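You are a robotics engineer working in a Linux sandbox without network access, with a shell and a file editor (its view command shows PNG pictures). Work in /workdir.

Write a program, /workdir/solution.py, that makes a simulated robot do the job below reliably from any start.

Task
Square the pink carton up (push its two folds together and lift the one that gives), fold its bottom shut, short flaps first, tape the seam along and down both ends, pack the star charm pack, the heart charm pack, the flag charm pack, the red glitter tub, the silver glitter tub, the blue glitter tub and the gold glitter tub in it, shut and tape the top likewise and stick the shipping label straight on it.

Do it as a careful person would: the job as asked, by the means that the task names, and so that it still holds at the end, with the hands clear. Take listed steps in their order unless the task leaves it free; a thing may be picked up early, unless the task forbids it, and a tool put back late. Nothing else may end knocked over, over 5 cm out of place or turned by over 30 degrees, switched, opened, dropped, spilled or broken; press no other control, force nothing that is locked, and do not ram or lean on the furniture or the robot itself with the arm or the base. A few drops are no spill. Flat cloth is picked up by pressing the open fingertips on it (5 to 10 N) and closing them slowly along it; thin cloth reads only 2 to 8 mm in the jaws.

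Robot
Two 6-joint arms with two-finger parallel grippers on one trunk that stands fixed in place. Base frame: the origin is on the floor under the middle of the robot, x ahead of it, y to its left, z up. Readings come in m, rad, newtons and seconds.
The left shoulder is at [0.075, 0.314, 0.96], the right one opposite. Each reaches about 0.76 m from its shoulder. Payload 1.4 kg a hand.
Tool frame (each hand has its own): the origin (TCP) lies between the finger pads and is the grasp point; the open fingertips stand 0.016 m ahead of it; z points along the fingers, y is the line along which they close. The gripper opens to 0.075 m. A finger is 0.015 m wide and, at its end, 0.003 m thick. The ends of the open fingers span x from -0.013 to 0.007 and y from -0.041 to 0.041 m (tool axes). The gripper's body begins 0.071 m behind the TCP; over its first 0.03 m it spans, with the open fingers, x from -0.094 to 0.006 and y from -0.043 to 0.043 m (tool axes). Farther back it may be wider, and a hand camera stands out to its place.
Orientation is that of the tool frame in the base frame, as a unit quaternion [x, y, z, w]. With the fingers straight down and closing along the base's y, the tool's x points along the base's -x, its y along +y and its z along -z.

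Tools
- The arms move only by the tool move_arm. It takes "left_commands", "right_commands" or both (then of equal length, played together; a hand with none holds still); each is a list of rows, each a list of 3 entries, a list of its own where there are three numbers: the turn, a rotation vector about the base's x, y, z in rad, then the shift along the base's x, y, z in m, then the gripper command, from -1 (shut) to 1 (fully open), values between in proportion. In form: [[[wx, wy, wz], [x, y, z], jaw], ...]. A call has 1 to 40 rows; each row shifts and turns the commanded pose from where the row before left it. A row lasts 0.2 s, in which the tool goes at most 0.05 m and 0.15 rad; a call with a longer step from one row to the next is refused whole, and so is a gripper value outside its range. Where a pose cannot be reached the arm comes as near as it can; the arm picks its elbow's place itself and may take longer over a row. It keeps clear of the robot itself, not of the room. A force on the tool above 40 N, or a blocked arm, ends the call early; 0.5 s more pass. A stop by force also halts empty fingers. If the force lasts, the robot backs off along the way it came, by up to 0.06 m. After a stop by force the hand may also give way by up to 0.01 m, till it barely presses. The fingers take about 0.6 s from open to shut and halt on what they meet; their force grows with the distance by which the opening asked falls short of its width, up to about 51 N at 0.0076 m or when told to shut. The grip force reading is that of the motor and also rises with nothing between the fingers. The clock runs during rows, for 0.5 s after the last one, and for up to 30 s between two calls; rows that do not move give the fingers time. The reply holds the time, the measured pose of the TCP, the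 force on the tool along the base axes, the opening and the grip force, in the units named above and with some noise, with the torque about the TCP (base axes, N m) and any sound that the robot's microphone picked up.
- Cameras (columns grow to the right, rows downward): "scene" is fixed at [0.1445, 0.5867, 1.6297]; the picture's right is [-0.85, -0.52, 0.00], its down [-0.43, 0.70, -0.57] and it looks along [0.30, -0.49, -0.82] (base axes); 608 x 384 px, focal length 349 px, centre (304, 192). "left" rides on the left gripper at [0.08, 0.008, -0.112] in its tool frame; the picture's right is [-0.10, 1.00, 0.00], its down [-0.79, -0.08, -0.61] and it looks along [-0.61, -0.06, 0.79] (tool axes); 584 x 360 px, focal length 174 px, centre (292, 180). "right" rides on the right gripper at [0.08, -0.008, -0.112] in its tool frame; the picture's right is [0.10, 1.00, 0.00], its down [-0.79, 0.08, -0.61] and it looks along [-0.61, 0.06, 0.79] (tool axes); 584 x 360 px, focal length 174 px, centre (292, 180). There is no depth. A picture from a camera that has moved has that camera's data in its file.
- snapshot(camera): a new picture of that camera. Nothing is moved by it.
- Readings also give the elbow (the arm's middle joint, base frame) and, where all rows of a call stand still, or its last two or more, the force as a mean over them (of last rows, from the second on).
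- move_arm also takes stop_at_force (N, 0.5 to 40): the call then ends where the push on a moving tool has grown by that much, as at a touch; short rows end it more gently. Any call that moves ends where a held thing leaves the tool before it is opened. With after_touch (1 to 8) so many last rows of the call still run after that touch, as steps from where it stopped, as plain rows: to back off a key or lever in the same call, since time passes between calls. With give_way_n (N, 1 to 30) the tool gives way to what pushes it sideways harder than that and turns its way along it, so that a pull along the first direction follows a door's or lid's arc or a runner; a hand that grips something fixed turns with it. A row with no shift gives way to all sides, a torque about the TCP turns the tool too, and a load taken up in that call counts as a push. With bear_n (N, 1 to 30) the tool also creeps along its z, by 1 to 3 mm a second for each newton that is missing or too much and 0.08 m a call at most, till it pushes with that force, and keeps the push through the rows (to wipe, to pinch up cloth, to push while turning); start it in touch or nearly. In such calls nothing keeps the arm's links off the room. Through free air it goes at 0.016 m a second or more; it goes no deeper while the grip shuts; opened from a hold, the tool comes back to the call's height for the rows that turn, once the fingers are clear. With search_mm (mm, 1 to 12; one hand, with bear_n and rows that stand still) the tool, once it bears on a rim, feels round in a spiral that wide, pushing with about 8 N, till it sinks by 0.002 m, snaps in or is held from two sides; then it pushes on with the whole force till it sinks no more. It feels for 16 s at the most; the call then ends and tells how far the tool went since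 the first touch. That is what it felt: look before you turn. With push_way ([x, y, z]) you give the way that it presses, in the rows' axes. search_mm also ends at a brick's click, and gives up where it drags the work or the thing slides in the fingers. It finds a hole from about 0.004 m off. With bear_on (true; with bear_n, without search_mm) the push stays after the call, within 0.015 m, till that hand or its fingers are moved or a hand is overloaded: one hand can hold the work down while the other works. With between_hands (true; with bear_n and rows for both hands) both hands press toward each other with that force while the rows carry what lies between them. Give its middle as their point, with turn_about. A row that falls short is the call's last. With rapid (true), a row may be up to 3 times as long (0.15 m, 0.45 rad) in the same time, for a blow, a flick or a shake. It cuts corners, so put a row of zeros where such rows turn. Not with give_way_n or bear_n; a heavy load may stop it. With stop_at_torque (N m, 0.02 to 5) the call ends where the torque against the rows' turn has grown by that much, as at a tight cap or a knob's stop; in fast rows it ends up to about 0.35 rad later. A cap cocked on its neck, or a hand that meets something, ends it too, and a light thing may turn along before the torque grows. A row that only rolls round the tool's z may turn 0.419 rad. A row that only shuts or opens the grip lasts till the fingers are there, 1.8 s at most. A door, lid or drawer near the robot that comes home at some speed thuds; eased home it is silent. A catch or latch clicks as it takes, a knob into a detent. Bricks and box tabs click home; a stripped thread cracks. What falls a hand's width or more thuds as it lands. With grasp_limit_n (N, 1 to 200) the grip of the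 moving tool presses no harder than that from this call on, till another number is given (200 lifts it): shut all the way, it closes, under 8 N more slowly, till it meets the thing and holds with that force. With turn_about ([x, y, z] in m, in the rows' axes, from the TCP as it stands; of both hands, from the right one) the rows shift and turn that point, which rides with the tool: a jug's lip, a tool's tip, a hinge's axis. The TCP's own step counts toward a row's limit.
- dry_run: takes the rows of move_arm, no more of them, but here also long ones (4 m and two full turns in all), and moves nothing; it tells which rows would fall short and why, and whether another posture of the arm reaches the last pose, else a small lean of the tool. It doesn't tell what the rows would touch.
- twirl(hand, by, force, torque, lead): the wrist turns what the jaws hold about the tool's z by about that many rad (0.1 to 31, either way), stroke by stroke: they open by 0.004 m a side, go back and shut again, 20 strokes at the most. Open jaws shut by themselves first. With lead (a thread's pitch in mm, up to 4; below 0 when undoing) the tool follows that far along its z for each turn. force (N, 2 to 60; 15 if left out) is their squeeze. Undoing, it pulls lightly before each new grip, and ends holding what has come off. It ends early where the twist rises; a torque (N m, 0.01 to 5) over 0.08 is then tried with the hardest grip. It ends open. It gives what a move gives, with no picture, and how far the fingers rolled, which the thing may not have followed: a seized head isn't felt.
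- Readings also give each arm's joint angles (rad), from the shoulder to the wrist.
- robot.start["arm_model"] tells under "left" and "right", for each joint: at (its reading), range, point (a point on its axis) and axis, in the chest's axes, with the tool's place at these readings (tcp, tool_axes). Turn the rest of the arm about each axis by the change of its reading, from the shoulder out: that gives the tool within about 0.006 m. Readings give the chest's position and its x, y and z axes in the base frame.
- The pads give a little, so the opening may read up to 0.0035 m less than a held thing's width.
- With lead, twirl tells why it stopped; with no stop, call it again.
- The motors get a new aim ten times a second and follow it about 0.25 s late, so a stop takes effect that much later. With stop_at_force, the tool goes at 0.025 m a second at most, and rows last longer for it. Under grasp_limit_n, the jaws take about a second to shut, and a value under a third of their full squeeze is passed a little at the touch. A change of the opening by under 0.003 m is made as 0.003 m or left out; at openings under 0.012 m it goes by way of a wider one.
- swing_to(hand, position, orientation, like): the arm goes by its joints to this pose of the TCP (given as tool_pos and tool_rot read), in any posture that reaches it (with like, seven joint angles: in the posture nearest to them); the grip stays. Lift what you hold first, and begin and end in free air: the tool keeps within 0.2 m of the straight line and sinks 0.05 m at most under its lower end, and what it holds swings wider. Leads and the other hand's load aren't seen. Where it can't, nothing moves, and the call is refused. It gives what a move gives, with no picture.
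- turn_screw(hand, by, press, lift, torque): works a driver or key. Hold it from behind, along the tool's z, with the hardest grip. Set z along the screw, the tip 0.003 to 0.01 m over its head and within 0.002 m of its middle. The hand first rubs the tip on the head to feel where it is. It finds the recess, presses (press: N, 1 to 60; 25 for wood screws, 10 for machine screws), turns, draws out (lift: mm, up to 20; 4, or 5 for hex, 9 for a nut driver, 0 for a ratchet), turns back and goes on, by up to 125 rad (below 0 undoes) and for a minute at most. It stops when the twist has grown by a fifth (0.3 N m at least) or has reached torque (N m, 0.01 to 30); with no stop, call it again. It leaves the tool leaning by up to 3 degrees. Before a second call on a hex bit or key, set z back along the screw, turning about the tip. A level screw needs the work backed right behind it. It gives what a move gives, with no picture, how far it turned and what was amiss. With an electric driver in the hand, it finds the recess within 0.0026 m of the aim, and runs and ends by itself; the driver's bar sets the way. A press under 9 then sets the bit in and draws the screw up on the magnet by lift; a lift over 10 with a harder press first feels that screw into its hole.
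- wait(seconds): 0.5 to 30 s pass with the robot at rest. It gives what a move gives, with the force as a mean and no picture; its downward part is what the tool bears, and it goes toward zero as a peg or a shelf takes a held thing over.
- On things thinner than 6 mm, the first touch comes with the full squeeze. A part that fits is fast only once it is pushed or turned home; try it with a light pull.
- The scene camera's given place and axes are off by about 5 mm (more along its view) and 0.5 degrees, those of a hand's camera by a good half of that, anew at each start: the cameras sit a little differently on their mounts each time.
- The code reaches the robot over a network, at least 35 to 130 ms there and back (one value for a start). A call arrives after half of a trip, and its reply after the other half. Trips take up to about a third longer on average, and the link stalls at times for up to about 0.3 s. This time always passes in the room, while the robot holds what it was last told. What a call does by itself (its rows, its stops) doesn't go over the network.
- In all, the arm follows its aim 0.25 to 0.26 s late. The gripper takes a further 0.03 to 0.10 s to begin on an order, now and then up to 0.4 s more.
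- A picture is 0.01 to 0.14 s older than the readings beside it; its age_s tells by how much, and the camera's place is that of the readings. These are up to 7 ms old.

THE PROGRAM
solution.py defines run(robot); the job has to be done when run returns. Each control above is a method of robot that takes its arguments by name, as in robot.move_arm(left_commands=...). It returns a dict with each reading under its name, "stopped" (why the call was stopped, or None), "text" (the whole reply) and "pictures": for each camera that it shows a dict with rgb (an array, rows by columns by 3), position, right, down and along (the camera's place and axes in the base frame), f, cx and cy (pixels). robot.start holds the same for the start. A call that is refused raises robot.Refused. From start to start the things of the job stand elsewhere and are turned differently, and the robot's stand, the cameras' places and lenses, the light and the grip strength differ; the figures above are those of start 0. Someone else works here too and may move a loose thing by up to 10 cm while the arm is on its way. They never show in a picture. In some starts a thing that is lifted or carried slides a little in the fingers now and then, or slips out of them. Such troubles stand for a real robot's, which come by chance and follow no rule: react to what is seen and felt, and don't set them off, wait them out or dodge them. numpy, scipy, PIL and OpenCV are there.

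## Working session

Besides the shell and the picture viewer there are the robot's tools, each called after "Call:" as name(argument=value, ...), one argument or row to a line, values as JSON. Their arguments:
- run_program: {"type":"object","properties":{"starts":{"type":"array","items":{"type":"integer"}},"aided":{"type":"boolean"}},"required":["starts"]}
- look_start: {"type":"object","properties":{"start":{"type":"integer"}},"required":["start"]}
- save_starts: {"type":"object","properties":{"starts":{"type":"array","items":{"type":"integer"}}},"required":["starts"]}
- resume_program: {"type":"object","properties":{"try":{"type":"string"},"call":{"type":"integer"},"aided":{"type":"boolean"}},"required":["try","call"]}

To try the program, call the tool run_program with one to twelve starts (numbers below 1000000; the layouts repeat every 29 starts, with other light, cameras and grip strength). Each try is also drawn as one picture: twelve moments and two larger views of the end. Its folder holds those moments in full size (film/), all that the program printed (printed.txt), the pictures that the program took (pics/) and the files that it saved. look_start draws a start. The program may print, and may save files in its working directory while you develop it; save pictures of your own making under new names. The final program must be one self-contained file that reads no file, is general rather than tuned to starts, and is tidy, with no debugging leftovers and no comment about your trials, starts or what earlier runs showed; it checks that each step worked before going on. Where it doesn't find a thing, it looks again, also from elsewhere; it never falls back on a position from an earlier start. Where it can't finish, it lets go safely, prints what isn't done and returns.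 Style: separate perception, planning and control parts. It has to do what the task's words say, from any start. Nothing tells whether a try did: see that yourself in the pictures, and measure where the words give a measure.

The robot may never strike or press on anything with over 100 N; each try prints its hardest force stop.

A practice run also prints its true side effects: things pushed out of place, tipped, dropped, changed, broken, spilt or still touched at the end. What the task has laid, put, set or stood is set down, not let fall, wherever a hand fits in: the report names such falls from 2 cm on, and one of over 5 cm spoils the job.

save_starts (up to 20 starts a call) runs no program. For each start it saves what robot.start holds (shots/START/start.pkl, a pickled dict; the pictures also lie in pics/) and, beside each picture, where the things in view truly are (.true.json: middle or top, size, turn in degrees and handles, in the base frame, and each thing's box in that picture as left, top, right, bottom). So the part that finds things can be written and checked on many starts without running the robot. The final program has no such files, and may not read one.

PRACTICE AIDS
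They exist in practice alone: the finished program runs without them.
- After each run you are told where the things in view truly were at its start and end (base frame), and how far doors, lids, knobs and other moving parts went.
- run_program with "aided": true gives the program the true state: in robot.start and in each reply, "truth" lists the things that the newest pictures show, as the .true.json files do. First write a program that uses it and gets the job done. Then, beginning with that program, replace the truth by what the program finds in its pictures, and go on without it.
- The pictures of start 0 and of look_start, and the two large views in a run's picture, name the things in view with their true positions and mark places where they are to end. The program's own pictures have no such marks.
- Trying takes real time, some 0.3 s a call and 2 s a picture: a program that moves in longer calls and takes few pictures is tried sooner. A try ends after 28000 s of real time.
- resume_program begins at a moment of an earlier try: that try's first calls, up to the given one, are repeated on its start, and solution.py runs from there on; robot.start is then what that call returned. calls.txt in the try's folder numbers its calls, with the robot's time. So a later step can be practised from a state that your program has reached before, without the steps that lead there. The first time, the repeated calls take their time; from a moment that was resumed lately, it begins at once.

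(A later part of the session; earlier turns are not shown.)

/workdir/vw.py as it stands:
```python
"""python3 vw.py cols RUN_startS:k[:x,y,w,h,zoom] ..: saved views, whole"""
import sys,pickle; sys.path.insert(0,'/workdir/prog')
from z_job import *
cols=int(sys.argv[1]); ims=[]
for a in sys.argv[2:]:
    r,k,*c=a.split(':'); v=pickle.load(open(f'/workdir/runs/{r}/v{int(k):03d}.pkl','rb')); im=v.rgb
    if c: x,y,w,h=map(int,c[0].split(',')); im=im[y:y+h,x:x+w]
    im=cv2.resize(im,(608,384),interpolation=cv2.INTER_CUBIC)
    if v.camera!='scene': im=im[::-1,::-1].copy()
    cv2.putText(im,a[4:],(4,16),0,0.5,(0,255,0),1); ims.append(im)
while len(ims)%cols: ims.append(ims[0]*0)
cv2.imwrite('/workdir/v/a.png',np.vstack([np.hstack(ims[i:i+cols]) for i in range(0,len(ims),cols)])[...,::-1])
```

```bash
cd /workdir; cat gt.py; sed -n 215,282p prog/c_sight.py; python3 vw.py 2 061_start5:68 061_start5:69 061_start18:136 061_start18:137; grep -n "gun_grip\|gun_merit\|gun_berth\|way_to\|\.berth\|find_gun\|eyes.gun\|ROLL\b" prog/*.py | cut -c1-110
```

```text
import sys,pickle; sys.path.insert(0,'/workdir/prog')
from z_job import *
from scipy.optimize import least_squares
np.set_printoptions(precision=3,suppress=True,linewidth=200)
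def true_gun(t,G0):
    def res(w):
        R=G0[:3,:3]@Rotation.from_rotvec(w).as_matrix()
        return np.r_[(R@vec(-0.094,-0.0175,0)-(vec(*t['handles'][0])-t['centre']))*1e3, (np.degrees(np.arccos(R[2,2]))-t['tilt'])*2, wrap(bearing(R[:,0])-t['yaw'])*2*np.hypot(*R[:2,0])]
    try: r=least_squares(res,np.zeros(3)); return frame(t['centre'],G0[:3,:3]@Rotation.from_rotvec(r.x).as_matrix()),r.fun
    except Exception: return G0,0
def delta(A,B):
    D=inv(A)@B; return np.round(D[:3,3]*1e3,1),np.round(np.degrees(rotvec(D[:3,:3])),1)
class Refused(Exception): pass
import __main__; __main__.Refused=Refused
    at, covered = view.pixels(between(corners, ends, shares)), view.silhouette(parts).astype(np.float32)
    keep = (sample(view.clear, at) > 0.99) & (sample(covered, at + 1.5 * normals) + sample(covered, at + 4 * normals) < 0.6)
    return ends[keep], shares[keep], normals[keep]


def between(corners, ends, shares):
    return corners[..., ends[:, 0], :] * (1 - shares) + corners[..., ends[:, 1], :] * shares


def find_edges(view, colour, pixels, normals, reach):
    """Offsets along the normals to where the colour ends, and which of them were found."""
    mask, amount = view.layer(colour)
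    steps = np.arange(-reach - 3, reach + 3.01, 0.5)
    lines = pixels[:, None] + steps[None, :, None] * normals[:, None]
    inside, level, clear = sample(mask, lines) > 0.5, sample(amount, lines), sample(view.clear, lines) > 0.99
    slope = level[:, 5:-7] - level[:, 7:-5]
    fits = inside[:, :-12] & inside[:, 3:-9] & ~inside[:, 12:] & clear[:, :-12] & clear[:, 12:] & (slope > 2.0)
    fits &= (slope >= level[:, 4:-8] - level[:, 6:-6]) & (slope >= level[:, 6:-6] - level[:, 8:-4])
    score = np.where(fits, np.sqrt(abs(slope)) * np.exp(-0.5 * (steps[6:-6] / (0.7 * reach)) ** 2), 0)
    best, rows = score.argmax(1), np.arange(len(pixels))
    before, at, after = (level[rows, best + 5 + k] - level[rows, best + 7 + k] for k in (-1, 0, 1))
    fine = 0.5 * (before - after) / np.minimum(before - 2 * at + after, -1e-6)
    return steps[6:-6][best] + 0.5 * np.clip(fine, -1, 1), score[rows, best] > 0


@dataclass
class Fit:
    values: np.ndarray
    covariance: np.ndarray
    agreement: float
    count: int


def fit_outline(model, start, covariance, views, reaches, wobble=(0.001, 0.002)):
    """Fits the values of a model to the outlines in several views, with a Gaussian prior.

    model(values) gives the convex parts by colour and the pose of each view's camera. Each camera may also be off by
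    `wobble` (m, rad) on its own. `agreement` is the share of the visible outline that lies on an edge of its colour.
    """
    prior = np.linalg.inv(covariance)
    own_prior = np.diag(np.repeat(wobble, 3) ** -2.0)
    values, own = np.array(start, float), np.zeros((len(views), 6))
    for reach in reaches:
        tried = [model(values + step) for step in np.vstack([np.zeros(len(values)), 1e-5 * np.eye(len(values))])]
        hessian, gradient, systems, seen, met = prior.copy(), prior @ (start - values), [], 0, 0
        stacked = {colour: np.array([np.vstack(parts[colour]) for parts, _ in tried]) for colour in tried[0][0]}
        for index, view in enumerate(views):
            cameras = np.array([poses[index] for _, poses in tried]) @ twist(own[index])
            rows, errors = [np.zeros((0, len(values) + 6))], [np.zeros(0)]
            for colour, parts in tried[0][0].items():
                ends, shares, normals = outline(view, [apply(inv(cameras[0]), part) for part in parts])
                if len(ends):
                    points = between((stacked[colour] - cameras[:, None, :3, 3]) @ cameras[:, :3, :3], ends, shares)
                    p = points[0]
                    offsets, found = find_edges(view, colour, view.pixels(p), normals, reach)
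                    pull = np.column_stack([normals, -(normals * p[:, :2]).sum(1) / p[:, 2]]) * view.f / p[:, 2:]
                    slopes = ((points[1:] - p) * pull).sum(2).T / 1e-5
                    rows.append(np.hstack([slopes, -pull, np.cross(pull, p)])[found])
                    errors.append(offsets[found])
                    seen, met = seen + len(ends), met + (found & (abs(offsets) < 1.6)).sum()
            J, error = np.vstack(rows), np.concatenate(errors)
            weight = 1 / (1 + (error / (0.3 * reach)) ** 2) / (0.6 + 0.15 * reach) ** 2
            H, g = J.T @ (J * weight[:, None]), J.T @ (weight * error)
            solved = np.linalg.solve(H[-6:, -6:] + own_prior, np.column_stack([H[-6:, :-6], g[-6:] - own_prior @ own[index]]))
            hessian += H[:-6, :-6] - H[:-6, -6:] @ solved[:, :-1]
            gradient += g[:-6] - H[:-6, -6:] @ solved[:, -1]
            systems.append(solved)
        step = np.linalg.solve(hessian, gradient)
prog/b_things.py:174:ROLL = Kind("tape roll", 0.053, 0.051, disc, ((0.01, 0.027, "blue"), (0.036, 0.048, "oran
prog/b_things.py:211:    ROLL, CORE = drum(HUB, 0.054, -0.027, 0.023), drum(HUB, 0.0365, 0.0225, 0.0228)
prog/b_things.py:216:        return {"orange": [apply(G, cls.ROLL)], "blue": [apply(G, cls.CORE), apply(G, cls
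prog/d_finders.py:190:    masks = [view.silhouette([apply(inv(view.pose) @ G, part)]) * view.clear for part in
prog/d_finders.py:204:def find_gun(views, low, high):
prog/d_finders.py:206:    roll, score = find_thing(views, ROLL, low, high)
prog/f_poses.py:230:def gun_grip(way):
prog/f_poses.py:235:def gun_merit(G, way, scene):
prog/f_poses.py:236:    T = G @ gun_grip(way)
prog/f_poses.py:240:def gun_berth(scene, way, taping, keep_out):
prog/f_poses.py:246:        if room("right", G @ gun_grip("taping" if taping else way)) > 0.2:
prog/f_poses.py:249:                value *= min(gun_merit(G, grip, scene) for grip in (way, "taping")[:1 + ta
prog/f_poses.py:489:        return room("right", *(self.gun(station) @ gun_grip("taping") for station in (self
prog/h_eyes.py:36:        gun, score = find_gun(views, *GUN_AREA)
prog/h_eyes.py:162:            gun, score = find_gun(self.tour("right", OVER_GUN, scene.solids()), *GUN_AREA)
prog/i_carry.py:199:    def way_to(self, *poses):
prog/i_carry.py:200:        return max((15, 28, 0, 42, 51), key=lambda pitch: min(gun_merit(G, pitch, self.sce
prog/i_carry.py:203:        scene, grip = self.scene, gun_grip(way)
prog/i_carry.py:207:            self.eyes.gun(before)
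prog/i_carry.py:219:        if self.berth is None or not self.lies_at(seen, self.berth, 0.03, 20):
prog/i_carry.py:220:            self.berth = seen
prog/i_carry.py:230:        if gun_merit(scene.gun, "taping", scene) < 0.3:
prog/i_carry.py:231:            berth = gun_berth(scene, self.way_to(scene.gun), True, keep_out)
prog/i_carry.py:264:        self.held, self.scene.gun, self.berth = None, G, G
prog/i_carry.py:266:        self.eyes.gun(G)
prog/i_carry.py:269:        self.take(self.way_to(self.scene.gun, G))
prog/i_carry.py:283:            way = self.way_to(scene.gun)
prog/i_carry.py:284:            berth = gun_berth(scene, way, True, keep_out)
prog/i_carry.py:285:            berth = gun_berth(scene, way, False, keep_out) if berth is None else berth
prog/l_tape.py:134:            self.gunner.put(self.gunner.berth)
prog/z_job.py:71:            gunner.put(gunner.berth)
prog/z_job.py:80:                self.eyes.gun()
```

View /workdir/v/a.png

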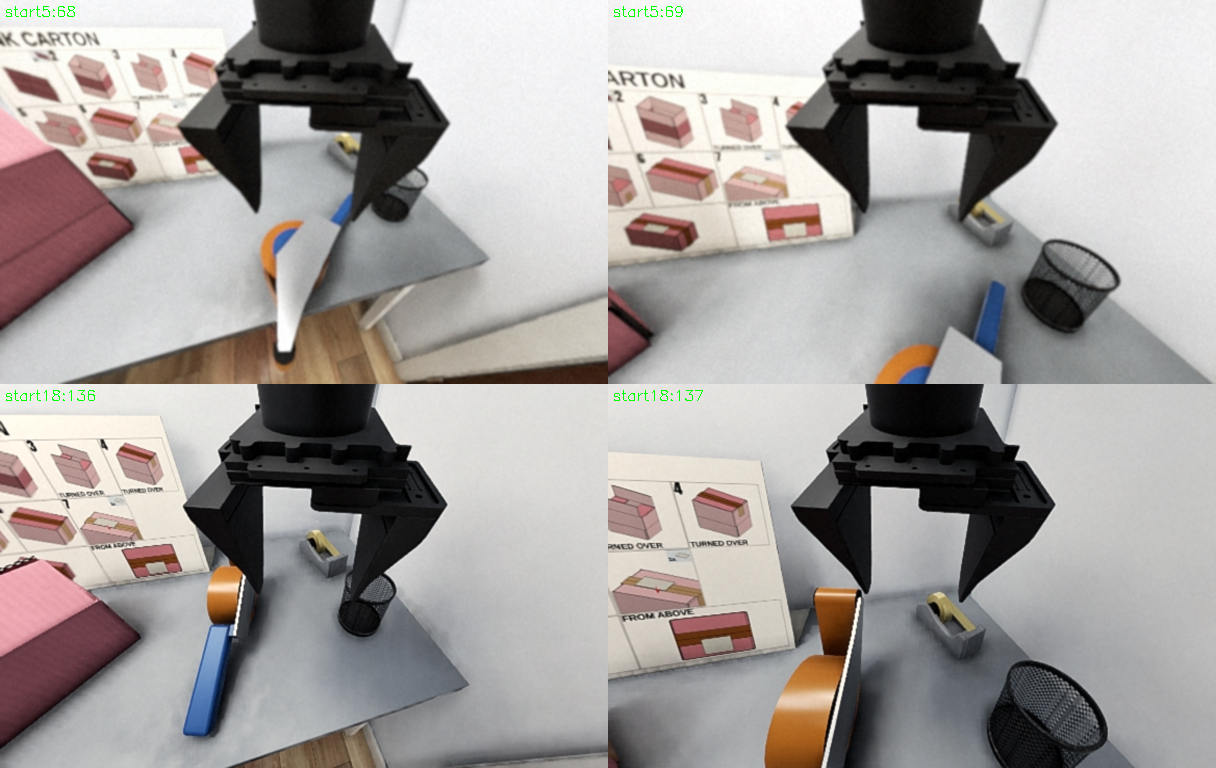

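```bash
cd /workdir; wc -l prog/*.py; cat prog/a_geometry.py prog/b_things.py
```

```text
   239 prog/a_geometry.py
   225 prog/b_things.py
   285 prog/c_sight.py
   239 prog/d_finders.py
    47 prog/e_routes.py
   619 prog/f_poses.py
   226 prog/g_rig.py
   188 prog/h_eyes.py
   287 prog/i_carry.py
   221 prog/j_folds.py
    76 prog/k_turn.py
   139 prog/l_tape.py
    69 prog/m_pack.py
    72 prog/n_label.py
   115 prog/z_job.py
  3047 total
"""Squares up a flat carton, tapes its bottom, packs it, tapes its top and labels it, with two soft arms."""
import copy
import itertools
import re
from dataclasses import dataclass, replace
from functools import partial

import cv2
import numpy as np
from scipy.optimize import lsq_linear

# ---------------------------------------------------------------------------------------------------------------------
# Geometry and kinematics. Lengths are in metres; angles are in degrees, except joint values and rotation vectors.
# ---------------------------------------------------------------------------------------------------------------------

HANDS = ("left", "right")
SIDE = {"left": 1.0, "right": -1.0}
OTHER = {"left": "right", "right": "left"}
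X, Y, Z = np.eye(3)
DOWN = np.diag([-1.0, 1.0, -1.0])
TABLE = 0.74


def vec(*values):
    return np.array(values, float)


def unit(v):
    return np.asarray(v, float) / np.linalg.norm(v)


def sin(angle):
    return np.sin(np.radians(angle))


def cos(angle):
    return np.cos(np.radians(angle))


def bearing(v):
    return np.degrees(np.arctan2(v[1], v[0]))


def wrap(angle, period=360.0):
    return (angle + period / 2) % period - period / 2


def matrix(turn):
    return cv2.Rodrigues(np.asarray(turn, float))[0]


def rot(axis, angle):
    return matrix(np.asarray(axis, float) * np.radians(angle))


def rotvec(R):
    skew = vec(R[2, 1] - R[1, 2], R[0, 2] - R[2, 0], R[1, 0] - R[0, 1]) / 2
    return skew if np.trace(R) > 2.9999 else cv2.Rodrigues(np.ascontiguousarray(R))[0].ravel()


def frame(p=(0, 0, 0), R=None):
    T = np.eye(4)
    T[:3, 3] = p
    if R is not None:
        T[:3, :3] = R
    return T


def twist(values):
    """The small displacement given by a shift and a rotation vector."""
    return frame(values[:3], matrix(values[3:]))


def upright(place, yaw, height=TABLE):
    return frame((place[0], place[1], height), rot(Z, yaw))


def inv(T):
    return frame(-T[:3, :3].T @ T[:3, 3], T[:3, :3].T)


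def apply(T, points):
    return np.asarray(points, float) @ T[:3, :3].T + T[:3, 3]


def shifted(T, shift):
    return frame(T[:3, 3] + shift, T[:3, :3])


def backed(T, distance):
    """A tool's pose drawn back along its own z."""
    return shifted(T, -distance * T[:3, 2])


def axes(z, x=None, y=None):
    """The orientation with its z exactly and its x or y as nearly as given."""
    z = unit(z)
    x = np.cross(y, z) if x is None else np.asarray(x, float)
    x = unit(x - np.dot(x, z) * z)
    return np.column_stack([x, np.cross(z, x), z])


def pointing(yaw=0.0, pitch=0.0, roll=0.0, spin=0.0):
    """A tool's orientation: pitched forward from straight down, leant to the left by roll, turned to a yaw."""
    return rot(Z, yaw) @ rot(Y, -pitch) @ rot(X, roll) @ DOWN @ rot(Z, spin)


def blend(A, B, s):
    return frame(A[:3, 3] + s * (B[:3, 3] - A[:3, 3]), matrix(s * rotvec(B[:3, :3] @ A[:3, :3].T)) @ A[:3, :3])


def gap(A, B):
    """Distance and angle (rad) between two poses."""
    return np.linalg.norm(B[:3, 3] - A[:3, 3]), np.linalg.norm(rotvec(B[:3, :3] @ A[:3, :3].T))


def block(low, high):
    return np.array(list(itertools.product(*zip(low, high))), float)


def drum(centre, radius, low, high, corners=24):
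    around = np.linspace(0, 360, corners, endpoint=False)
    return np.array([(centre[0] + radius * cos(a), centre[1] + radius * sin(a), z) for z in (low, high) for a in around])


class Arm:
    """Closed-form kinematics of one arm; joint values as the robot reads them, without the fixed third."""

    LOW = vec(-2.583, -1.536, 0.035, -1.536, 0.035, -2.059)
    HIGH = vec(3.019, 2.059, 3.054, 1.536, 3.107, 2.059)
    UPPER, FORE, FORE_TILT = 0.264, np.hypot(0.245, 0.06), np.arctan2(0.06, 0.245)
    WRIST, TCP = 0.074, vec(0.044, 0.0, 0.1663)
    STIFFNESS = vec(320, 320, 320, 16, 14, 10.5)
    FLEX = vec(0, 0, 0, 0.009, 0.011, 0.018)
    EFFORT = vec(7, 7, 7, 2.2, 1.8, 0.8)
    AHEAD = np.array([[0.0, 0, 1], [0, 1, 0], [-1, 0, 0]])

    def __init__(self, hand):
        self.sign = -SIDE[hand]
        self.base = vec(0.06, 0.3 * SIDE[hand], 0.96)

    def links(self, q):
        """Shoulder, elbow, wrist pitch and wrist centre points, and the tool's pose."""
        R = matrix(Z * self.sign * q[0])
        shoulder = self.base + R @ (0.02 * X)
        R = R @ matrix(Y * q[1])
        elbow = shoulder + R @ (self.UPPER * Z)
        R = R @ matrix(Y * (q[2] - np.pi / 2))
        pitch = elbow + R @ vec(0.245, 0, 0.06)
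        R = R @ matrix(Y * q[3])
        centre = pitch + R @ (self.WRIST * X)
        R = R @ matrix(Z * self.sign * (np.pi / 2 - q[4])) @ matrix(X * self.sign * q[5]) @ self.AHEAD
        return shoulder, elbow, pitch, centre, frame(centre + R @ self.TCP, R)

    def pose(self, q):
        return self.links(q)[-1]

    def outreach(self, q):
        """How far the wrist is in front of the first joint's axis, over which that joint would have to spin round."""
        return (self.links(q)[3] - self.base) @ vec(np.cos(q[0]), np.sin(self.sign * q[0]), 0)

    def jacobian(self, q):
        shoulder, elbow, pitch, centre, T = self.links(q)
        level = vec(-np.sin(self.sign * q[0]), np.cos(q[0]), 0)
        wrist = np.cross(level, unit(centre - pitch))
        pivots = np.array([self.base, shoulder, elbow, pitch, centre, centre])
        turns = np.array([self.sign * Z, level, level, level, self.sign * wrist, self.sign * T[:3, 2]])
        return np.hstack([np.cross(turns, T[:3, 3] - pivots), turns]).T

    def torques(self, q, point, force):
        """The joint torques of a force at a point of the tool."""
        return self.jacobian(q).T @ np.r_[force, np.cross(self.pose(q)[:3, :3] @ point, force)]

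    def sag(self, q):
        """How far the wrist bends under the hand's own weight, unseen by the motors."""
        return self.FLEX * self.torques(q, vec(-0.03, 0, -0.09), -9.5 * Z)

    def solve(self, T):
        """Joint values for a pose and the least room (rad) they have to their ends; negative if out of reach."""
        R = T[:3, :3]
        w = T[:3, 3] - R @ self.TCP - self.base
        heading = np.arctan2(w[1], w[0])
        M = matrix(-heading * Z) @ R @ self.AHEAD.T
        pitch = np.arctan2(-M[2, 0], M[0, 0])
        yaw = np.arcsin(min(1.0, max(-1.0, M[1, 0])))
        roll = np.arctan2(-M[1, 2], M[1, 1])
        if pitch < -np.pi / 2:
            pitch += 2 * np.pi
        r = np.hypot(w[0], w[1]) - 0.02 - self.WRIST * np.cos(pitch)
        h = w[2] + self.WRIST * np.sin(pitch)
        cosine = (r * r + h * h - self.UPPER ** 2 - self.FORE ** 2) / (2 * self.UPPER * self.FORE)
        bend = np.arccos(min(1.0, max(-1.0, cosine)))
        q2 = np.arctan2(r, h) - np.arctan2(self.FORE * np.sin(bend), self.UPPER + self.FORE * np.cos(bend))
        q3 = bend + self.FORE_TILT
        q = vec(self.sign * heading, q2, q3, pitch - q2 - q3 + np.pi / 2, np.pi / 2 - self.sign * yaw, self.sign * roll)
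        room = min((q - self.LOW).min(), (self.HIGH - q).min(), bend - 0.1)
        return q, (room if cosine < 1 else 0.9 - cosine)

    def attainable(self, T):
        """The pose itself if it is within reach, else a near one that is: its turn gives way sooner than its place."""
        q, room = self.solve(T)
        if room > 0.02:
            return T
        low, high, weights = self.LOW + 0.02, self.HIGH - 0.02, vec(1, 1, 1, 0.06, 0.06, 0.06)
        low[2] = self.FORE_TILT + 0.14
        for _ in range(3):
            q = q.clip(low, high)
            here = self.pose(q)
            miss = np.r_[T[:3, 3] - here[:3, 3], rotvec(T[:3, :3] @ here[:3, :3].T)]
            bounds = np.maximum(low - q, -0.1), np.minimum(high - q, 0.1)
            q = q + lsq_linear(weights[:, None] * self.jacobian(q), weights * miss, bounds, method="bvls").x
        return self.pose(q)

    def displaced(self, T, change):
        """The pose that the tool has when the joints differ by this much from those that give T."""
        q = self.solve(T)[0]
        return self.pose(q + change) @ inv(self.pose(q)) @ T


# The arms as they are planned with: calibration moves their bases to where they truly are.
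ARMS = {hand: Arm(hand) for hand in HANDS}


@dataclass
class Bias:
    """How the truth differs from an arm's readings: joint offsets, a shift, and the camera's place on the tool."""

    arm: Arm
    mount: np.ndarray
    offsets: np.ndarray
    shift: np.ndarray

    def true(self, read, change=0.0):
        q = self.arm.solve(read)[0]
        return shifted(self.arm.displaced(read, self.offsets + self.arm.sag(q) + change), self.shift)

    def read(self, true, change=0.0):
        T = shifted(true, -self.shift)
        return self.arm.attainable(self.arm.displaced(T, change - self.offsets - self.arm.sag(self.arm.solve(T)[0])))
from a_geometry import *

# ---------------------------------------------------------------------------------------------------------------------
# Models of the robot's hands and of the things of the job
# ---------------------------------------------------------------------------------------------------------------------

TIP = vec(0.0, 0.0, 0.016)
TIP_CORNERS = block((-0.008, -0.003, 0.016), (0.007, 0.003, 0.016))[::2]
HAND_BALLS = np.array([*((x, y, -0.08, 0.027) for x in (-0.074, -0.016) for y in (-0.026, 0.026)), (-0.044, 0.0, -0.105, 0.045),
                       (-0.044, 0.0, -0.14, 0.043), (0.03, 0.0, -0.125, 0.022), (0.085, 0.0, -0.12, 0.028)])
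FINGER_BALLS = np.array([(-0.002, -0.002, 0.009, 0.008), (-0.008, -0.005, -0.008, 0.014), (-0.02, -0.004, -0.03, 0.023),
                         (-0.047, 0.001, -0.052, 0.02), (-0.006, 0.006, -0.048, 0.017)])


def balls(hand, q, opening, load=()):
    """Spheres (x, y, z, radius) that wrap a forearm, its hand and what it carries."""
    _, elbow, pitch, centre, T = ARMS[hand].links(q)
    fingers = [(FINGER_BALLS + [0, opening / 2, 0, 0]) * [1, side, 1, 1] for side in (1, -1)]
    local = np.vstack([HAND_BALLS, *fingers, np.reshape(load, (-1, 4))])
    arm = [[*(elbow + s * (pitch - elbow)), 0.045] for s in np.linspace(0, 1, 5)] + [[*centre, 0.045]]
    return np.vstack([np.column_stack([apply(T, local[:, :3]), local[:, 3]]), arm])


def finger_parts(opening):
    """The two fingers as a camera sees them, each in two convex pieces, in the tool's frame."""
    def section(depth, thickness):
        return block((-0.008 - 0.93 * depth, 0.0006, 0.016 - depth), (0.004, thickness, 0.016 - depth))[::2]

    tip, middle, root = section(0, 0.003), section(0.025, 0.0077), section(0.062, 0.023)
    return [(np.vstack(ends) + Y * opening / 2) * [1, side, 1] for side in (1, -1) for ends in ((tip, middle), (middle, root))]


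def hand_parts(opening):
    roots = [block((-0.07, opening / 2, -0.072), (0.0, opening / 2 + 0.024, -0.046)) * [1, side, 1] for side in (1, -1)]
    body = [block((-0.094, -0.05, -0.095), (-0.004, 0.05, -0.062)), block((-0.075, -0.03, -0.15), (-0.01, 0.03, -0.09))]
    return finger_parts(opening) + roots + body


class Solid:
    """A box-shaped obstacle between two corners given in a frame."""

    def __init__(self, T, low, high):
        self.pose, self.back, self.low, self.high = T, inv(T), np.array(low, float), np.array(high, float)

    def corners(self):
        return apply(self.pose, block(self.low, self.high))

    def distance(self, points):
        p = apply(self.back, points)
        beyond = np.maximum(self.low - p, p - self.high)
        return np.linalg.norm(np.maximum(beyond, 0), axis=-1) + np.minimum(beyond.max(-1), 0)


LONG, SHORT, WALL, FLAP, BOARD, SLOT = 0.22, 0.15, 0.102, 0.076, 0.0037, 0.003
SIDES = ("left", "right", "near", "far")


@dataclass(frozen=True)
class Carton:
    """The carton. Its frame lies in the rim of the end being worked on, x along the long walls, z out of that end.

    Standing, that end is up and `place` is under its middle; lying, it faces the robot at a yaw of -90 and `place`
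    is the middle of the lower wall. `lean` is how far the short walls are from square, nearly 90 when it is flat.
    """

    place: tuple
    yaw: float
    lean: float = 0.0
    standing: bool = True
    floored: bool = False
    flaps: tuple = (0.0, 0.0, 0.0, 0.0)

    def folded(self, **angles):
        return replace(self, flaps=tuple(angles.get(side, angle) for side, angle in zip(SIDES, self.flaps)))

    def angle(self, side):
        return self.flaps[SIDES.index(side)]

    def loose(self):
        """The flaps that are in sight and free to spring."""
        if not self.standing or min(self.flaps) > 80:
            return ()
        return HANDS if min(self.angle("near"), self.angle("far")) > 80 else SIDES

    def across(self):
        return vec(sin(self.lean), cos(self.lean), 0)

    def depth(self):
        return WALL + (BOARD / 2 if self.floored else FLAP)

    def frame(self):
        if self.standing:
            return upright(self.place, self.yaw, TABLE + self.depth())
        lower = upright(self.place, self.yaw, TABLE + BOARD) @ frame(R=rot(X, 90))
        return lower @ frame(self.across() * SHORT / 2 + Z * WALL / 2)

    def hinge(self, side):
        """The frame of a wall's upper hinge in the carton's own: y out of the wall, z along the open flap."""
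        sign = 1 if side in ("left", "far") else -1
        if side in ("left", "right"):
            return frame(sign * (self.across() * SHORT / 2 + BOARD / 2 * Y), axes(Z, y=sign * Y))
        normal = sign * np.cross(self.across(), Z)
        return frame(sign * LONG / 2 * X + BOARD / 2 * normal - 0.004 * Z, axes(Z, y=normal))

    def flap(self, side, angle=None):
        """The frame of a flap folded inward by an angle: y out of its outer face, z from its hinge to its edge."""
        return self.frame() @ self.hinge(side) @ frame(R=rot(X, self.angle(side) if angle is None else angle))

    def parts(self):
        """The corners of the walls, of the flaps at the working end and of those at the other, four of each."""
        walls, upper, lower, whole = [], [], [], self.frame()
        for side, angle in zip(SIDES, self.flaps):
            hinge = whole @ self.hinge(side)
            half, height = (LONG / 2, WALL) if side in ("left", "right") else (SHORT / 2, WALL - 0.008)
            flap = block((SLOT - half, -BOARD / 2, 0), (half - SLOT, BOARD / 2, FLAP))
            walls.append(apply(hinge, block((-half, -BOARD / 2, -height), (half, BOARD / 2, 0))))
            upper.append(apply(hinge @ frame(R=rot(X, angle)), flap))
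            lower.append(apply(hinge @ frame(-height * Z, rot(X, 90 if self.floored else 180)), flap))
        return walls + upper + lower

    def upper_face(self):
        """The faces that are up while the carton lies flat."""
        return [part[[2, 3, 6, 7]] for part in self.parts()[::2]]

    def solid(self):
        """A box round the carton; a little wider where it stands open, as a hand may catch under a flap."""
        points = apply(inv(self.frame()), np.vstack(self.parts()))
        margin = vec(0.012, 0.012, 0) * (min(self.flaps) < -20)
        return Solid(self.frame(), points.min(0) - margin, points.max(0) + margin)


def disc(u, v):
    return np.hypot(u, v)


def square(u, v):
    return np.maximum(abs(u), abs(v))


def oblong(u, v):
    return np.maximum(abs(u) - 0.015, abs(v))


@dataclass(frozen=True)
class Kind:
    """A thing that is known by its top: its height, half its width, and rings (from, to, colour) round its middle."""

    name: str
    height: float
    half: float
    shape: object
    zones: tuple
    symmetry: float = 0.0


def pack(name, ground, emblem):
    zones = (-1, 0.008, emblem), (0.018, 0.0235, ground), (0.0235, 0.0265, "edge"), (0.027, 0.032, "not " + ground)
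    return Kind(name + " charm pack", 0.026, 0.025, square, zones, 90.0)


def tub(name, lid):
    zones = (0.0165, 0.02, "rim"), (0.023, 0.028, "not rim")
    if lid == "grey":
        zones += (0.0, 0.02, lid), (0.0165, 0.02, "pale"), (0.019, 0.022, "edge"), (0.023, 0.028, "not pale")
    else:
        zones += (0.009, 0.015, lid), (0.0165, 0.02, "grey"), (0.021, 0.026, "not " + lid)
    return Kind(name + " glitter tub", 0.036, 0.02, disc, zones)


GOODS = (pack("star", "teal", "pale"), pack("heart", "cream", "red"), pack("flag", "charcoal", "red"),
         tub("red", "red"), tub("silver", "grey"), tub("blue", "blue"), tub("gold", "yellow"))
LABEL = Kind("shipping label", 0.075, 0.045, oblong,
             ((-1, 0.022, "pale"), (0.025, 0.029, "white"), (0.0285, 0.0315, "edge"), (0.032, 0.038, "not pale")), 180.0)
ROLL = Kind("tape roll", 0.053, 0.051, disc, ((0.01, 0.027, "blue"), (0.036, 0.048, "orange"), (0.049, 0.053, "edge")))


@dataclass(frozen=True)
class Thing:
    """A thing on the table. Of one that has fallen over it is not known which of its sides the fingers will meet."""

    kind: Kind
    place: np.ndarray
    yaw: float = 0.0
    fallen: bool = False

    def widths(self):
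        return (0.05, 0.04, 0.036, 0.026) if self.fallen else (2 * self.kind.half,)

    def yaws(self):
        """The ways from which it is taken by two opposite sides."""
        return wrap(self.yaw + np.arange(0, 360, 90 if self.fallen else self.kind.symmetry or 15))

    def solid(self):
        half = self.kind.half
        return Solid(upright(self.place, self.yaw), (-half, -half, 0), (half, half, 2 * half if self.fallen else self.kind.height))


def feeder(label):
    """The box that holds the label out toward the robot, and the label's free end."""
    T = upright(label.place, wrap(label.yaw, 180))
    return [Solid(T, (-0.022, -0.053, 0), (0.1, 0.053, LABEL.height)), Solid(T, (-0.046, -0.031, 0.068), (0, 0.031, 0.08))]


class Gun:
    """The tape gun in its own frame: x from the handle toward the roller, z along the roll's axis, up as it lies."""

    HEIGHT, WEIGHT, WIDTH = TABLE + 0.029, 3.6, 0.023
    HUB, ROLLER, BALANCE, GRIP = vec(0.038, 0.011, 0), vec(0.1435, -0.0525, 0), vec(0.03, 0, 0), vec(-0.055, -0.017, -0.006)
    BALLS = np.array([(0.036, 0.0115, 0, 0.058), (0.135, -0.045, 0, 0.034), (0.09, -0.02, 0, 0.04),
                      *[(x, -0.017, 0, 0.02) for x in (-0.05, -0.08, -0.11, -0.14)]])
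    ROLL, CORE = drum(HUB, 0.054, -0.027, 0.023), drum(HUB, 0.0365, 0.0225, 0.0228)
    HANDLE = np.vstack([block((-0.152, -0.017 - y, -z), (-0.024, -0.017 + y, z)) for y, z in ((0.011, 0.01), (0.005, 0.016))])

    @classmethod
    def parts(cls, G):
        return {"orange": [apply(G, cls.ROLL)], "blue": [apply(G, cls.CORE), apply(G, cls.HANDLE)]}

    @classmethod
    def spheres(cls, G):
        return np.column_stack([apply(G, cls.BALLS[:, :3]), cls.BALLS[:, 3]])

    @staticmethod
    def solids(G):
        return [Solid(G, (-0.016, -0.04, -0.029), (0.088, 0.063, 0.029)), Solid(G, (0.08, -0.063, -0.029), (0.154, 0, 0.029)),
                Solid(G, (-0.153, -0.029, -0.029), (0.0, -0.005, 0.017))]
```

```bash
cd /workdir; cat prog/c_sight.py
```

```text
from b_things import *

# ---------------------------------------------------------------------------------------------------------------------
# Perception: pictures, and fitting the outlines of models to them
# ---------------------------------------------------------------------------------------------------------------------

BALL = np.array([unit(p) for p in itertools.product((-1, 0, 1), repeat=3) if any(p)])


def sample(image, pixels):
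    flat = np.asarray(pixels, np.float32).reshape(-1, 2).clip(-1e4, 1e4)
    padded = np.resize(flat, (-(-len(flat) // 1024) * 1024, 2)).reshape(-1, 1024, 2)
    values = cv2.remap(image, padded[..., 0], padded[..., 1], cv2.INTER_LINEAR, borderMode=cv2.BORDER_REPLICATE)
    return values.reshape((-1,) + image.shape[2:])[:len(flat)].reshape(np.shape(pixels)[:-1] + image.shape[2:])


def balanced(rgb):
    """The picture with its colour cast taken out, judged by the grey table and walls."""
    few = rgb[::3, ::3].reshape(-1, 3)
    log = np.log(few + 4)
    red, blue = log[:, 0] - log[:, 1], log[:, 2] - log[:, 1]
    grey = (few[:, 1] > 50) & (few.max(1) < 250) & (abs(red) < 0.13) & (abs(blue) < 0.2)
    cast = vec(np.median(red[grey]), 0, np.median(blue[grey])) if grey.sum() > 300 else np.zeros(3)
    return (rgb * np.exp(-cast)).astype(np.float32)


def grid(low, high, height, step):
    """Level points in rows along x and columns along y."""
    x, y = np.meshgrid(*(np.arange(a, b, step) for a, b in zip(low, high)), indexing="ij")
    return np.dstack([x, y, np.full_like(x, height)])


def camera_pose(picture):
    return frame(picture["position"], axes(picture["along"], x=picture["right"]))


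class View:
    """A picture, the pose of the camera that took it, and which of its pixels the robot itself hides."""

    # Ranges of log(red / green) and log(blue / green), and a mix of the channels that steps across the colour's edge.
    COLOURS = {"pink": ((0.15, 0.85), (-0.06, 0.35), (1.0, -1.8, 0.8)),
               "orange": ((0.3, 1.5), (-4.0, -0.55), (0.7, 0.3, -1.0)),
               "blue": ((-4.0, -0.25), (0.3, 3.0), (-1.0, 0.0, 1.0))}

    def __init__(self, camera, picture):
        self.camera, self.given = camera, camera_pose(picture)
        self.pose = self.given
        self.rgb = cv2.GaussianBlur(balanced(np.asarray(picture["rgb"], np.float32)), (0, 0), 0.6)
        self.f, self.centre = picture["f"], vec(picture["cx"] - 0.5, picture["cy"] - 0.5)
        self.clear = np.zeros(self.rgb.shape[:2], np.float32)
        self.clear[2:-2, 2:-2] = 1
        self.layers = {}

    def pixels(self, local):
        return local[..., :2] / np.maximum(local[..., 2:], 2e-3) * self.f + self.centre

    def project(self, points):
        return self.pixels(apply(inv(self.pose), points))

    def silhouette(self, parts):
        """The mask of convex parts, given in the camera's frame."""
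        mask = np.zeros(self.rgb.shape[:2], np.uint8)
        for part in parts:
            if part[:, 2].max() > 0.01:
                hull = cv2.convexHull((self.pixels(part).clip(-2e4, 2e4) * 16).astype(np.int32))
                cv2.fillConvexPoly(mask, hull, 1, shift=4)
        return mask

    def hide(self, parts, T=np.eye(4), margin=6):
        mask = self.silhouette([apply(inv(self.pose) @ T, part) for part in parts])
        self.clear[cv2.dilate(mask, np.ones((2 * margin + 1,) * 2, np.uint8)) > 0] = 0

    def hide_balls(self, spheres):
        self.hide([ball[:3] + ball[3] * BALL for ball in spheres if apply(inv(self.pose), ball[:3])[2] > ball[3]], margin=1)

    def without(self, parts):
        """A copy in which some convex parts hide what lies behind them."""
        other = copy.copy(self)
        other.clear = self.clear.copy()
        other.hide(parts, margin=2)
        return other

    def above_row(self, row):
        """A copy in which all that lies above a row is in sight."""
        other = copy.copy(self)
        other.clear = np.zeros_like(self.clear)
        other.clear[2:row, 2:-2] = 1
        return other

    def lookup(self, points):
        """The colours at points of the room, and which of the points are in sight."""
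        pixels = self.project(points)
        return sample(self.rgb, pixels), sample(self.clear, pixels) > 0.99

    def table_grey(self):
        rgb, seen = self.lookup(grid((0.3, -0.7), (0.75, 0.4), TABLE, 0.01))
        grey = seen & (rgb.min(2) > 0.85 * rgb.max(2)) & (rgb.min(2) > 60)
        return np.median(rgb[grey]) if grey.sum() > 20 else 160.0

    def edges(self):
        if "edges" not in self.layers:
            green = np.log(self.rgb[..., 1] + 20)
            slope = np.hypot(cv2.Sobel(green, -1, 1, 0), cv2.Sobel(green, -1, 0, 1)) / 8
            self.layers["edges"] = cv2.GaussianBlur(np.float32(ramp(slope, 0.015, 0.1)), (0, 0), 1.0)
        return self.layers["edges"]

    def layer(self, colour):
        """Where a colour is, and a measure of it that changes linearly across an edge."""
        if colour == "black":
            light = self.rgb.mean(2)
            return np.float32(light < 0.45 * np.percentile(light[::4, ::4], 80)), -light
        if colour == "lit pink":
            mask, amount = self.layer("pink")
            red = self.rgb[..., 0]
            return mask * (red > 0.78 * cv2.dilate(red * mask, np.ones((9, 9), np.uint8))), red + 0.5 * amount
        if colour == "deep blue":
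            mask, amount = self.layer("blue")
            return mask * (amount > 0.5 * cv2.dilate(amount, np.ones((15, 15), np.uint8))), self.rgb[..., 2].copy()
        if colour not in self.layers:
            (red_low, red_high), (blue_low, blue_high), mix = self.COLOURS[colour]
            log = np.log(self.rgb + 4)
            red, blue = log[..., 0] - log[..., 1], log[..., 2] - log[..., 1]
            mask = (red > red_low) & (red < red_high) & (blue > blue_low) & (blue < blue_high) & (self.rgb.max(2) > 28)
            self.layers[colour] = mask.astype(np.float32), self.rgb @ np.float32(mix)
        return self.layers[colour]


def ramp(value, low, high):
    return np.clip((value - low) / (high - low), 0, 1)


class Plan:
    """What several views show at one height, seen from straight above, and how much of each colour is where."""

    def __init__(self, views, low, high, height, step):
        self.points, self.step = grid(low, high, height, step), step
        total, weights = np.full(self.points.shape, 1e-6), np.full(self.points.shape[:2], 1e-6)
        for view in views:
            rgb, seen = view.lookup(self.points)
            ray = view.pose[:3, 3] - self.points
            weight = seen * (ray[..., 2].clip(0) / (ray * ray).sum(2)) ** 3
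            total += rgb * (weight / view.table_grey())[..., None]
            weights += weight
        self.seen, self.rgb = weights > 0.002, np.float32(total / weights[..., None])
        log = np.log(self.rgb + 0.03)
        red, blue, light = log[..., 0] - log[..., 1], log[..., 2] - log[..., 1], self.rgb.mean(2)
        around = cv2.medianBlur(np.uint8(100 * light.clip(0.75, 1.2)), 2 * round(0.05 / step) + 1) / 100
        ridge = cv2.morphologyEx(np.log(light + 0.03), cv2.MORPH_TOPHAT, np.ones((2 * round(0.004 / step) + 1,) * 2))
        light, tint = light / around, np.hypot(red, blue)
        slopes = [cv2.Sobel(cv2.GaussianBlur(np.log(self.rgb + 0.15), (0, 0), 0.001 / step), -1, *way) / (8 * step)
                  for way in ((1, 0), (0, 1))]
        self.layers = {
            "edge": ramp(np.linalg.norm(np.dstack(slopes), axis=2), 20, 120),
            "teal": ramp(red, -0.1, -0.3) * ramp(abs(blue), 0.35, 0.2) * ramp(light, 0.3, 0.5),
            "red": ramp(red, 0.25, 0.6) * ramp(abs(blue), 0.6, 0.35) * ramp(self.rgb[..., 0], 0.4, 0.6),
            "blue": ramp(blue, 0.1, 0.3) * ramp(red, -0.05, -0.2) * ramp(self.rgb[..., 2], 0.25, 0.4),
            "yellow": ramp(blue, -0.15, -0.45) * ramp(red, 0.42, 0.32) * ramp(light, 0.4, 0.6),
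            "orange": ramp(blue, -0.3, -0.6) * ramp(red, 0.25, 0.4),
            "cream": ramp(blue, -0.03, -0.09) * ramp(tint, 0.45, 0.3) * ramp(light, 0.95, 1.15),
            "white": ramp(tint, 0.3, 0.15) * ramp(light, 1.0, 1.25),
            "pale": ramp(light, 0.9, 1.2),
            "grey": ramp(tint, 0.25, 0.12) * ramp(light, 0.55, 0.75),
            "rim": ramp(ridge, 0.02, 0.1),
            "charcoal": ramp(light, 0.9, 0.6) * ramp(light, 0.1, 0.22) * ramp(red, 0.7, 0.4),
            "wood": ramp(red - blue, 0.25, 0.45) * ramp(blue, -0.1, -0.2),
            "odd": np.maximum(ramp(abs(light - 0.83), 0.3, 0.4), ramp(tint, 0.14, 0.22)),
            "table": ramp(tint, 0.22, 0.14) * ramp(red - blue, 0.09, 0.04) * ramp(light, 0.45, 0.6)}

    def layer(self, name):
        values = 1 - self.layers[name[4:]] if name.startswith("not ") else self.layers[name]
        return np.float32(values * self.seen)

    def match(self, zones, shape, yaws, taken=()):
        """The place and yaw at which rings of given colours fit best, and the score, from 0 to 1.

        A zone is (inner size, outer size, colour); shape(u, v) is the size of the ring that a point lies on.
        """
        span = np.arange(-round(0.065 / self.step), round(0.065 / self.step) + 1) * self.step
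        x, y = np.meshgrid(span, span, indexing="ij")
        free = np.ones(self.seen.shape, bool)
        for place in taken:
            free &= np.linalg.norm(self.points[..., :2] - place, axis=2) > 0.033
        scores = []
        for yaw in yaws:
            size, score = shape(x * cos(yaw) + y * sin(yaw), y * cos(yaw) - x * sin(yaw)), free * 1.0
            for inner, outer, colour in zones:
                ring = np.float32(ramp(size, inner - self.step / 2, inner + self.step / 2) *
                                  ramp(size, outer + self.step / 2, outer - self.step / 2))
                share = cv2.filter2D(self.layer(colour), -1, ring / ring.sum(), borderType=cv2.BORDER_CONSTANT)
                score = score * share.clip(0) ** (1 / len(zones))
            scores.append(score)
        k, row, column = np.unravel_index(np.argmax(scores), np.shape(scores))
        return self.points[row, column, :2], yaws[k], scores[k][row, column]


def outline(view, parts, spacing=6.0):
    """Points on the joint outline of convex parts in the camera's frame: the two corners that each lies between,
    its share of the way from the first to the second, and the outward normal in the picture."""
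    corners = np.vstack(parts)
    pixels, ends, shares, normals, first = view.pixels(corners), [], [], [], 0
    for part in parts:
        if part[:, 2].min() > 0.01:
            hull = first + cv2.convexHull(np.float32(pixels[first:first + len(part)]), returnPoints=False).ravel()
            for a, b in zip(hull, np.roll(hull, -1)):
                along = pixels[b] - pixels[a]
                length = np.hypot(*along)
                count = min(int(length / spacing + 0.6), 60)
                ends += [(a, b)] * count
                shares += [(k + 0.5) / count for k in range(count)]
                normals += [(along[1] / length, -along[0] / length)] * count if count else []
        first += len(part)
    if not ends:
        return np.zeros((0, 2), int), np.zeros((0, 1)), np.zeros((0, 2))
    ends, shares, normals = np.array(ends), np.array(shares)[:, None], np.array(normals)
    at, covered = view.pixels(between(corners, ends, shares)), view.silhouette(parts).astype(np.float32)
    keep = (sample(view.clear, at) > 0.99) & (sample(covered, at + 1.5 * normals) + sample(covered, at + 4 * normals) < 0.6)
    return ends[keep], shares[keep], normals[keep]


def between(corners, ends, shares):
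    return corners[..., ends[:, 0], :] * (1 - shares) + corners[..., ends[:, 1], :] * shares


def find_edges(view, colour, pixels, normals, reach):
    """Offsets along the normals to where the colour ends, and which of them were found."""
    mask, amount = view.layer(colour)
    steps = np.arange(-reach - 3, reach + 3.01, 0.5)
    lines = pixels[:, None] + steps[None, :, None] * normals[:, None]
    inside, level, clear = sample(mask, lines) > 0.5, sample(amount, lines), sample(view.clear, lines) > 0.99
    slope = level[:, 5:-7] - level[:, 7:-5]
    fits = inside[:, :-12] & inside[:, 3:-9] & ~inside[:, 12:] & clear[:, :-12] & clear[:, 12:] & (slope > 2.0)
    fits &= (slope >= level[:, 4:-8] - level[:, 6:-6]) & (slope >= level[:, 6:-6] - level[:, 8:-4])
    score = np.where(fits, np.sqrt(abs(slope)) * np.exp(-0.5 * (steps[6:-6] / (0.7 * reach)) ** 2), 0)
    best, rows = score.argmax(1), np.arange(len(pixels))
    before, at, after = (level[rows, best + 5 + k] - level[rows, best + 7 + k] for k in (-1, 0, 1))
    fine = 0.5 * (before - after) / np.minimum(before - 2 * at + after, -1e-6)
    return steps[6:-6][best] + 0.5 * np.clip(fine, -1, 1), score[rows, best] > 0


@dataclass
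class Fit:
    values: np.ndarray
    covariance: np.ndarray
    agreement: float
    count: int


def fit_outline(model, start, covariance, views, reaches, wobble=(0.001, 0.002)):
    """Fits the values of a model to the outlines in several views, with a Gaussian prior.

    model(values) gives the convex parts by colour and the pose of each view's camera. Each camera may also be off by
    `wobble` (m, rad) on its own. `agreement` is the share of the visible outline that lies on an edge of its colour.
    """
    prior = np.linalg.inv(covariance)
    own_prior = np.diag(np.repeat(wobble, 3) ** -2.0)
    values, own = np.array(start, float), np.zeros((len(views), 6))
    for reach in reaches:
        tried = [model(values + step) for step in np.vstack([np.zeros(len(values)), 1e-5 * np.eye(len(values))])]
        hessian, gradient, systems, seen, met = prior.copy(), prior @ (start - values), [], 0, 0
        stacked = {colour: np.array([np.vstack(parts[colour]) for parts, _ in tried]) for colour in tried[0][0]}
        for index, view in enumerate(views):
            cameras = np.array([poses[index] for _, poses in tried]) @ twist(own[index])
            rows, errors = [np.zeros((0, len(values) + 6))], [np.zeros(0)]
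            for colour, parts in tried[0][0].items():
                ends, shares, normals = outline(view, [apply(inv(cameras[0]), part) for part in parts])
                if len(ends):
                    points = between((stacked[colour] - cameras[:, None, :3, 3]) @ cameras[:, :3, :3], ends, shares)
                    p = points[0]
                    offsets, found = find_edges(view, colour, view.pixels(p), normals, reach)
                    pull = np.column_stack([normals, -(normals * p[:, :2]).sum(1) / p[:, 2]]) * view.f / p[:, 2:]
                    slopes = ((points[1:] - p) * pull).sum(2).T / 1e-5
                    rows.append(np.hstack([slopes, -pull, np.cross(pull, p)])[found])
                    errors.append(offsets[found])
                    seen, met = seen + len(ends), met + (found & (abs(offsets) < 1.6)).sum()
            J, error = np.vstack(rows), np.concatenate(errors)
            weight = 1 / (1 + (error / (0.3 * reach)) ** 2) / (0.6 + 0.15 * reach) ** 2
            H, g = J.T @ (J * weight[:, None]), J.T @ (weight * error)
            solved = np.linalg.solve(H[-6:, -6:] + own_prior, np.column_stack([H[-6:, :-6], g[-6:] - own_prior @ own[index]]))
            hessian += H[:-6, :-6] - H[:-6, -6:] @ solved[:, :-1]
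            gradient += g[:-6] - H[:-6, -6:] @ solved[:, -1]
            systems.append(solved)
        step = np.linalg.solve(hessian, gradient)
        values = values + step
        own += np.array([solved[:, -1] - solved[:, :-1] @ step for solved in systems])
    return Fit(values, np.linalg.inv(hessian), met / max(seen, 1), int(met))
```

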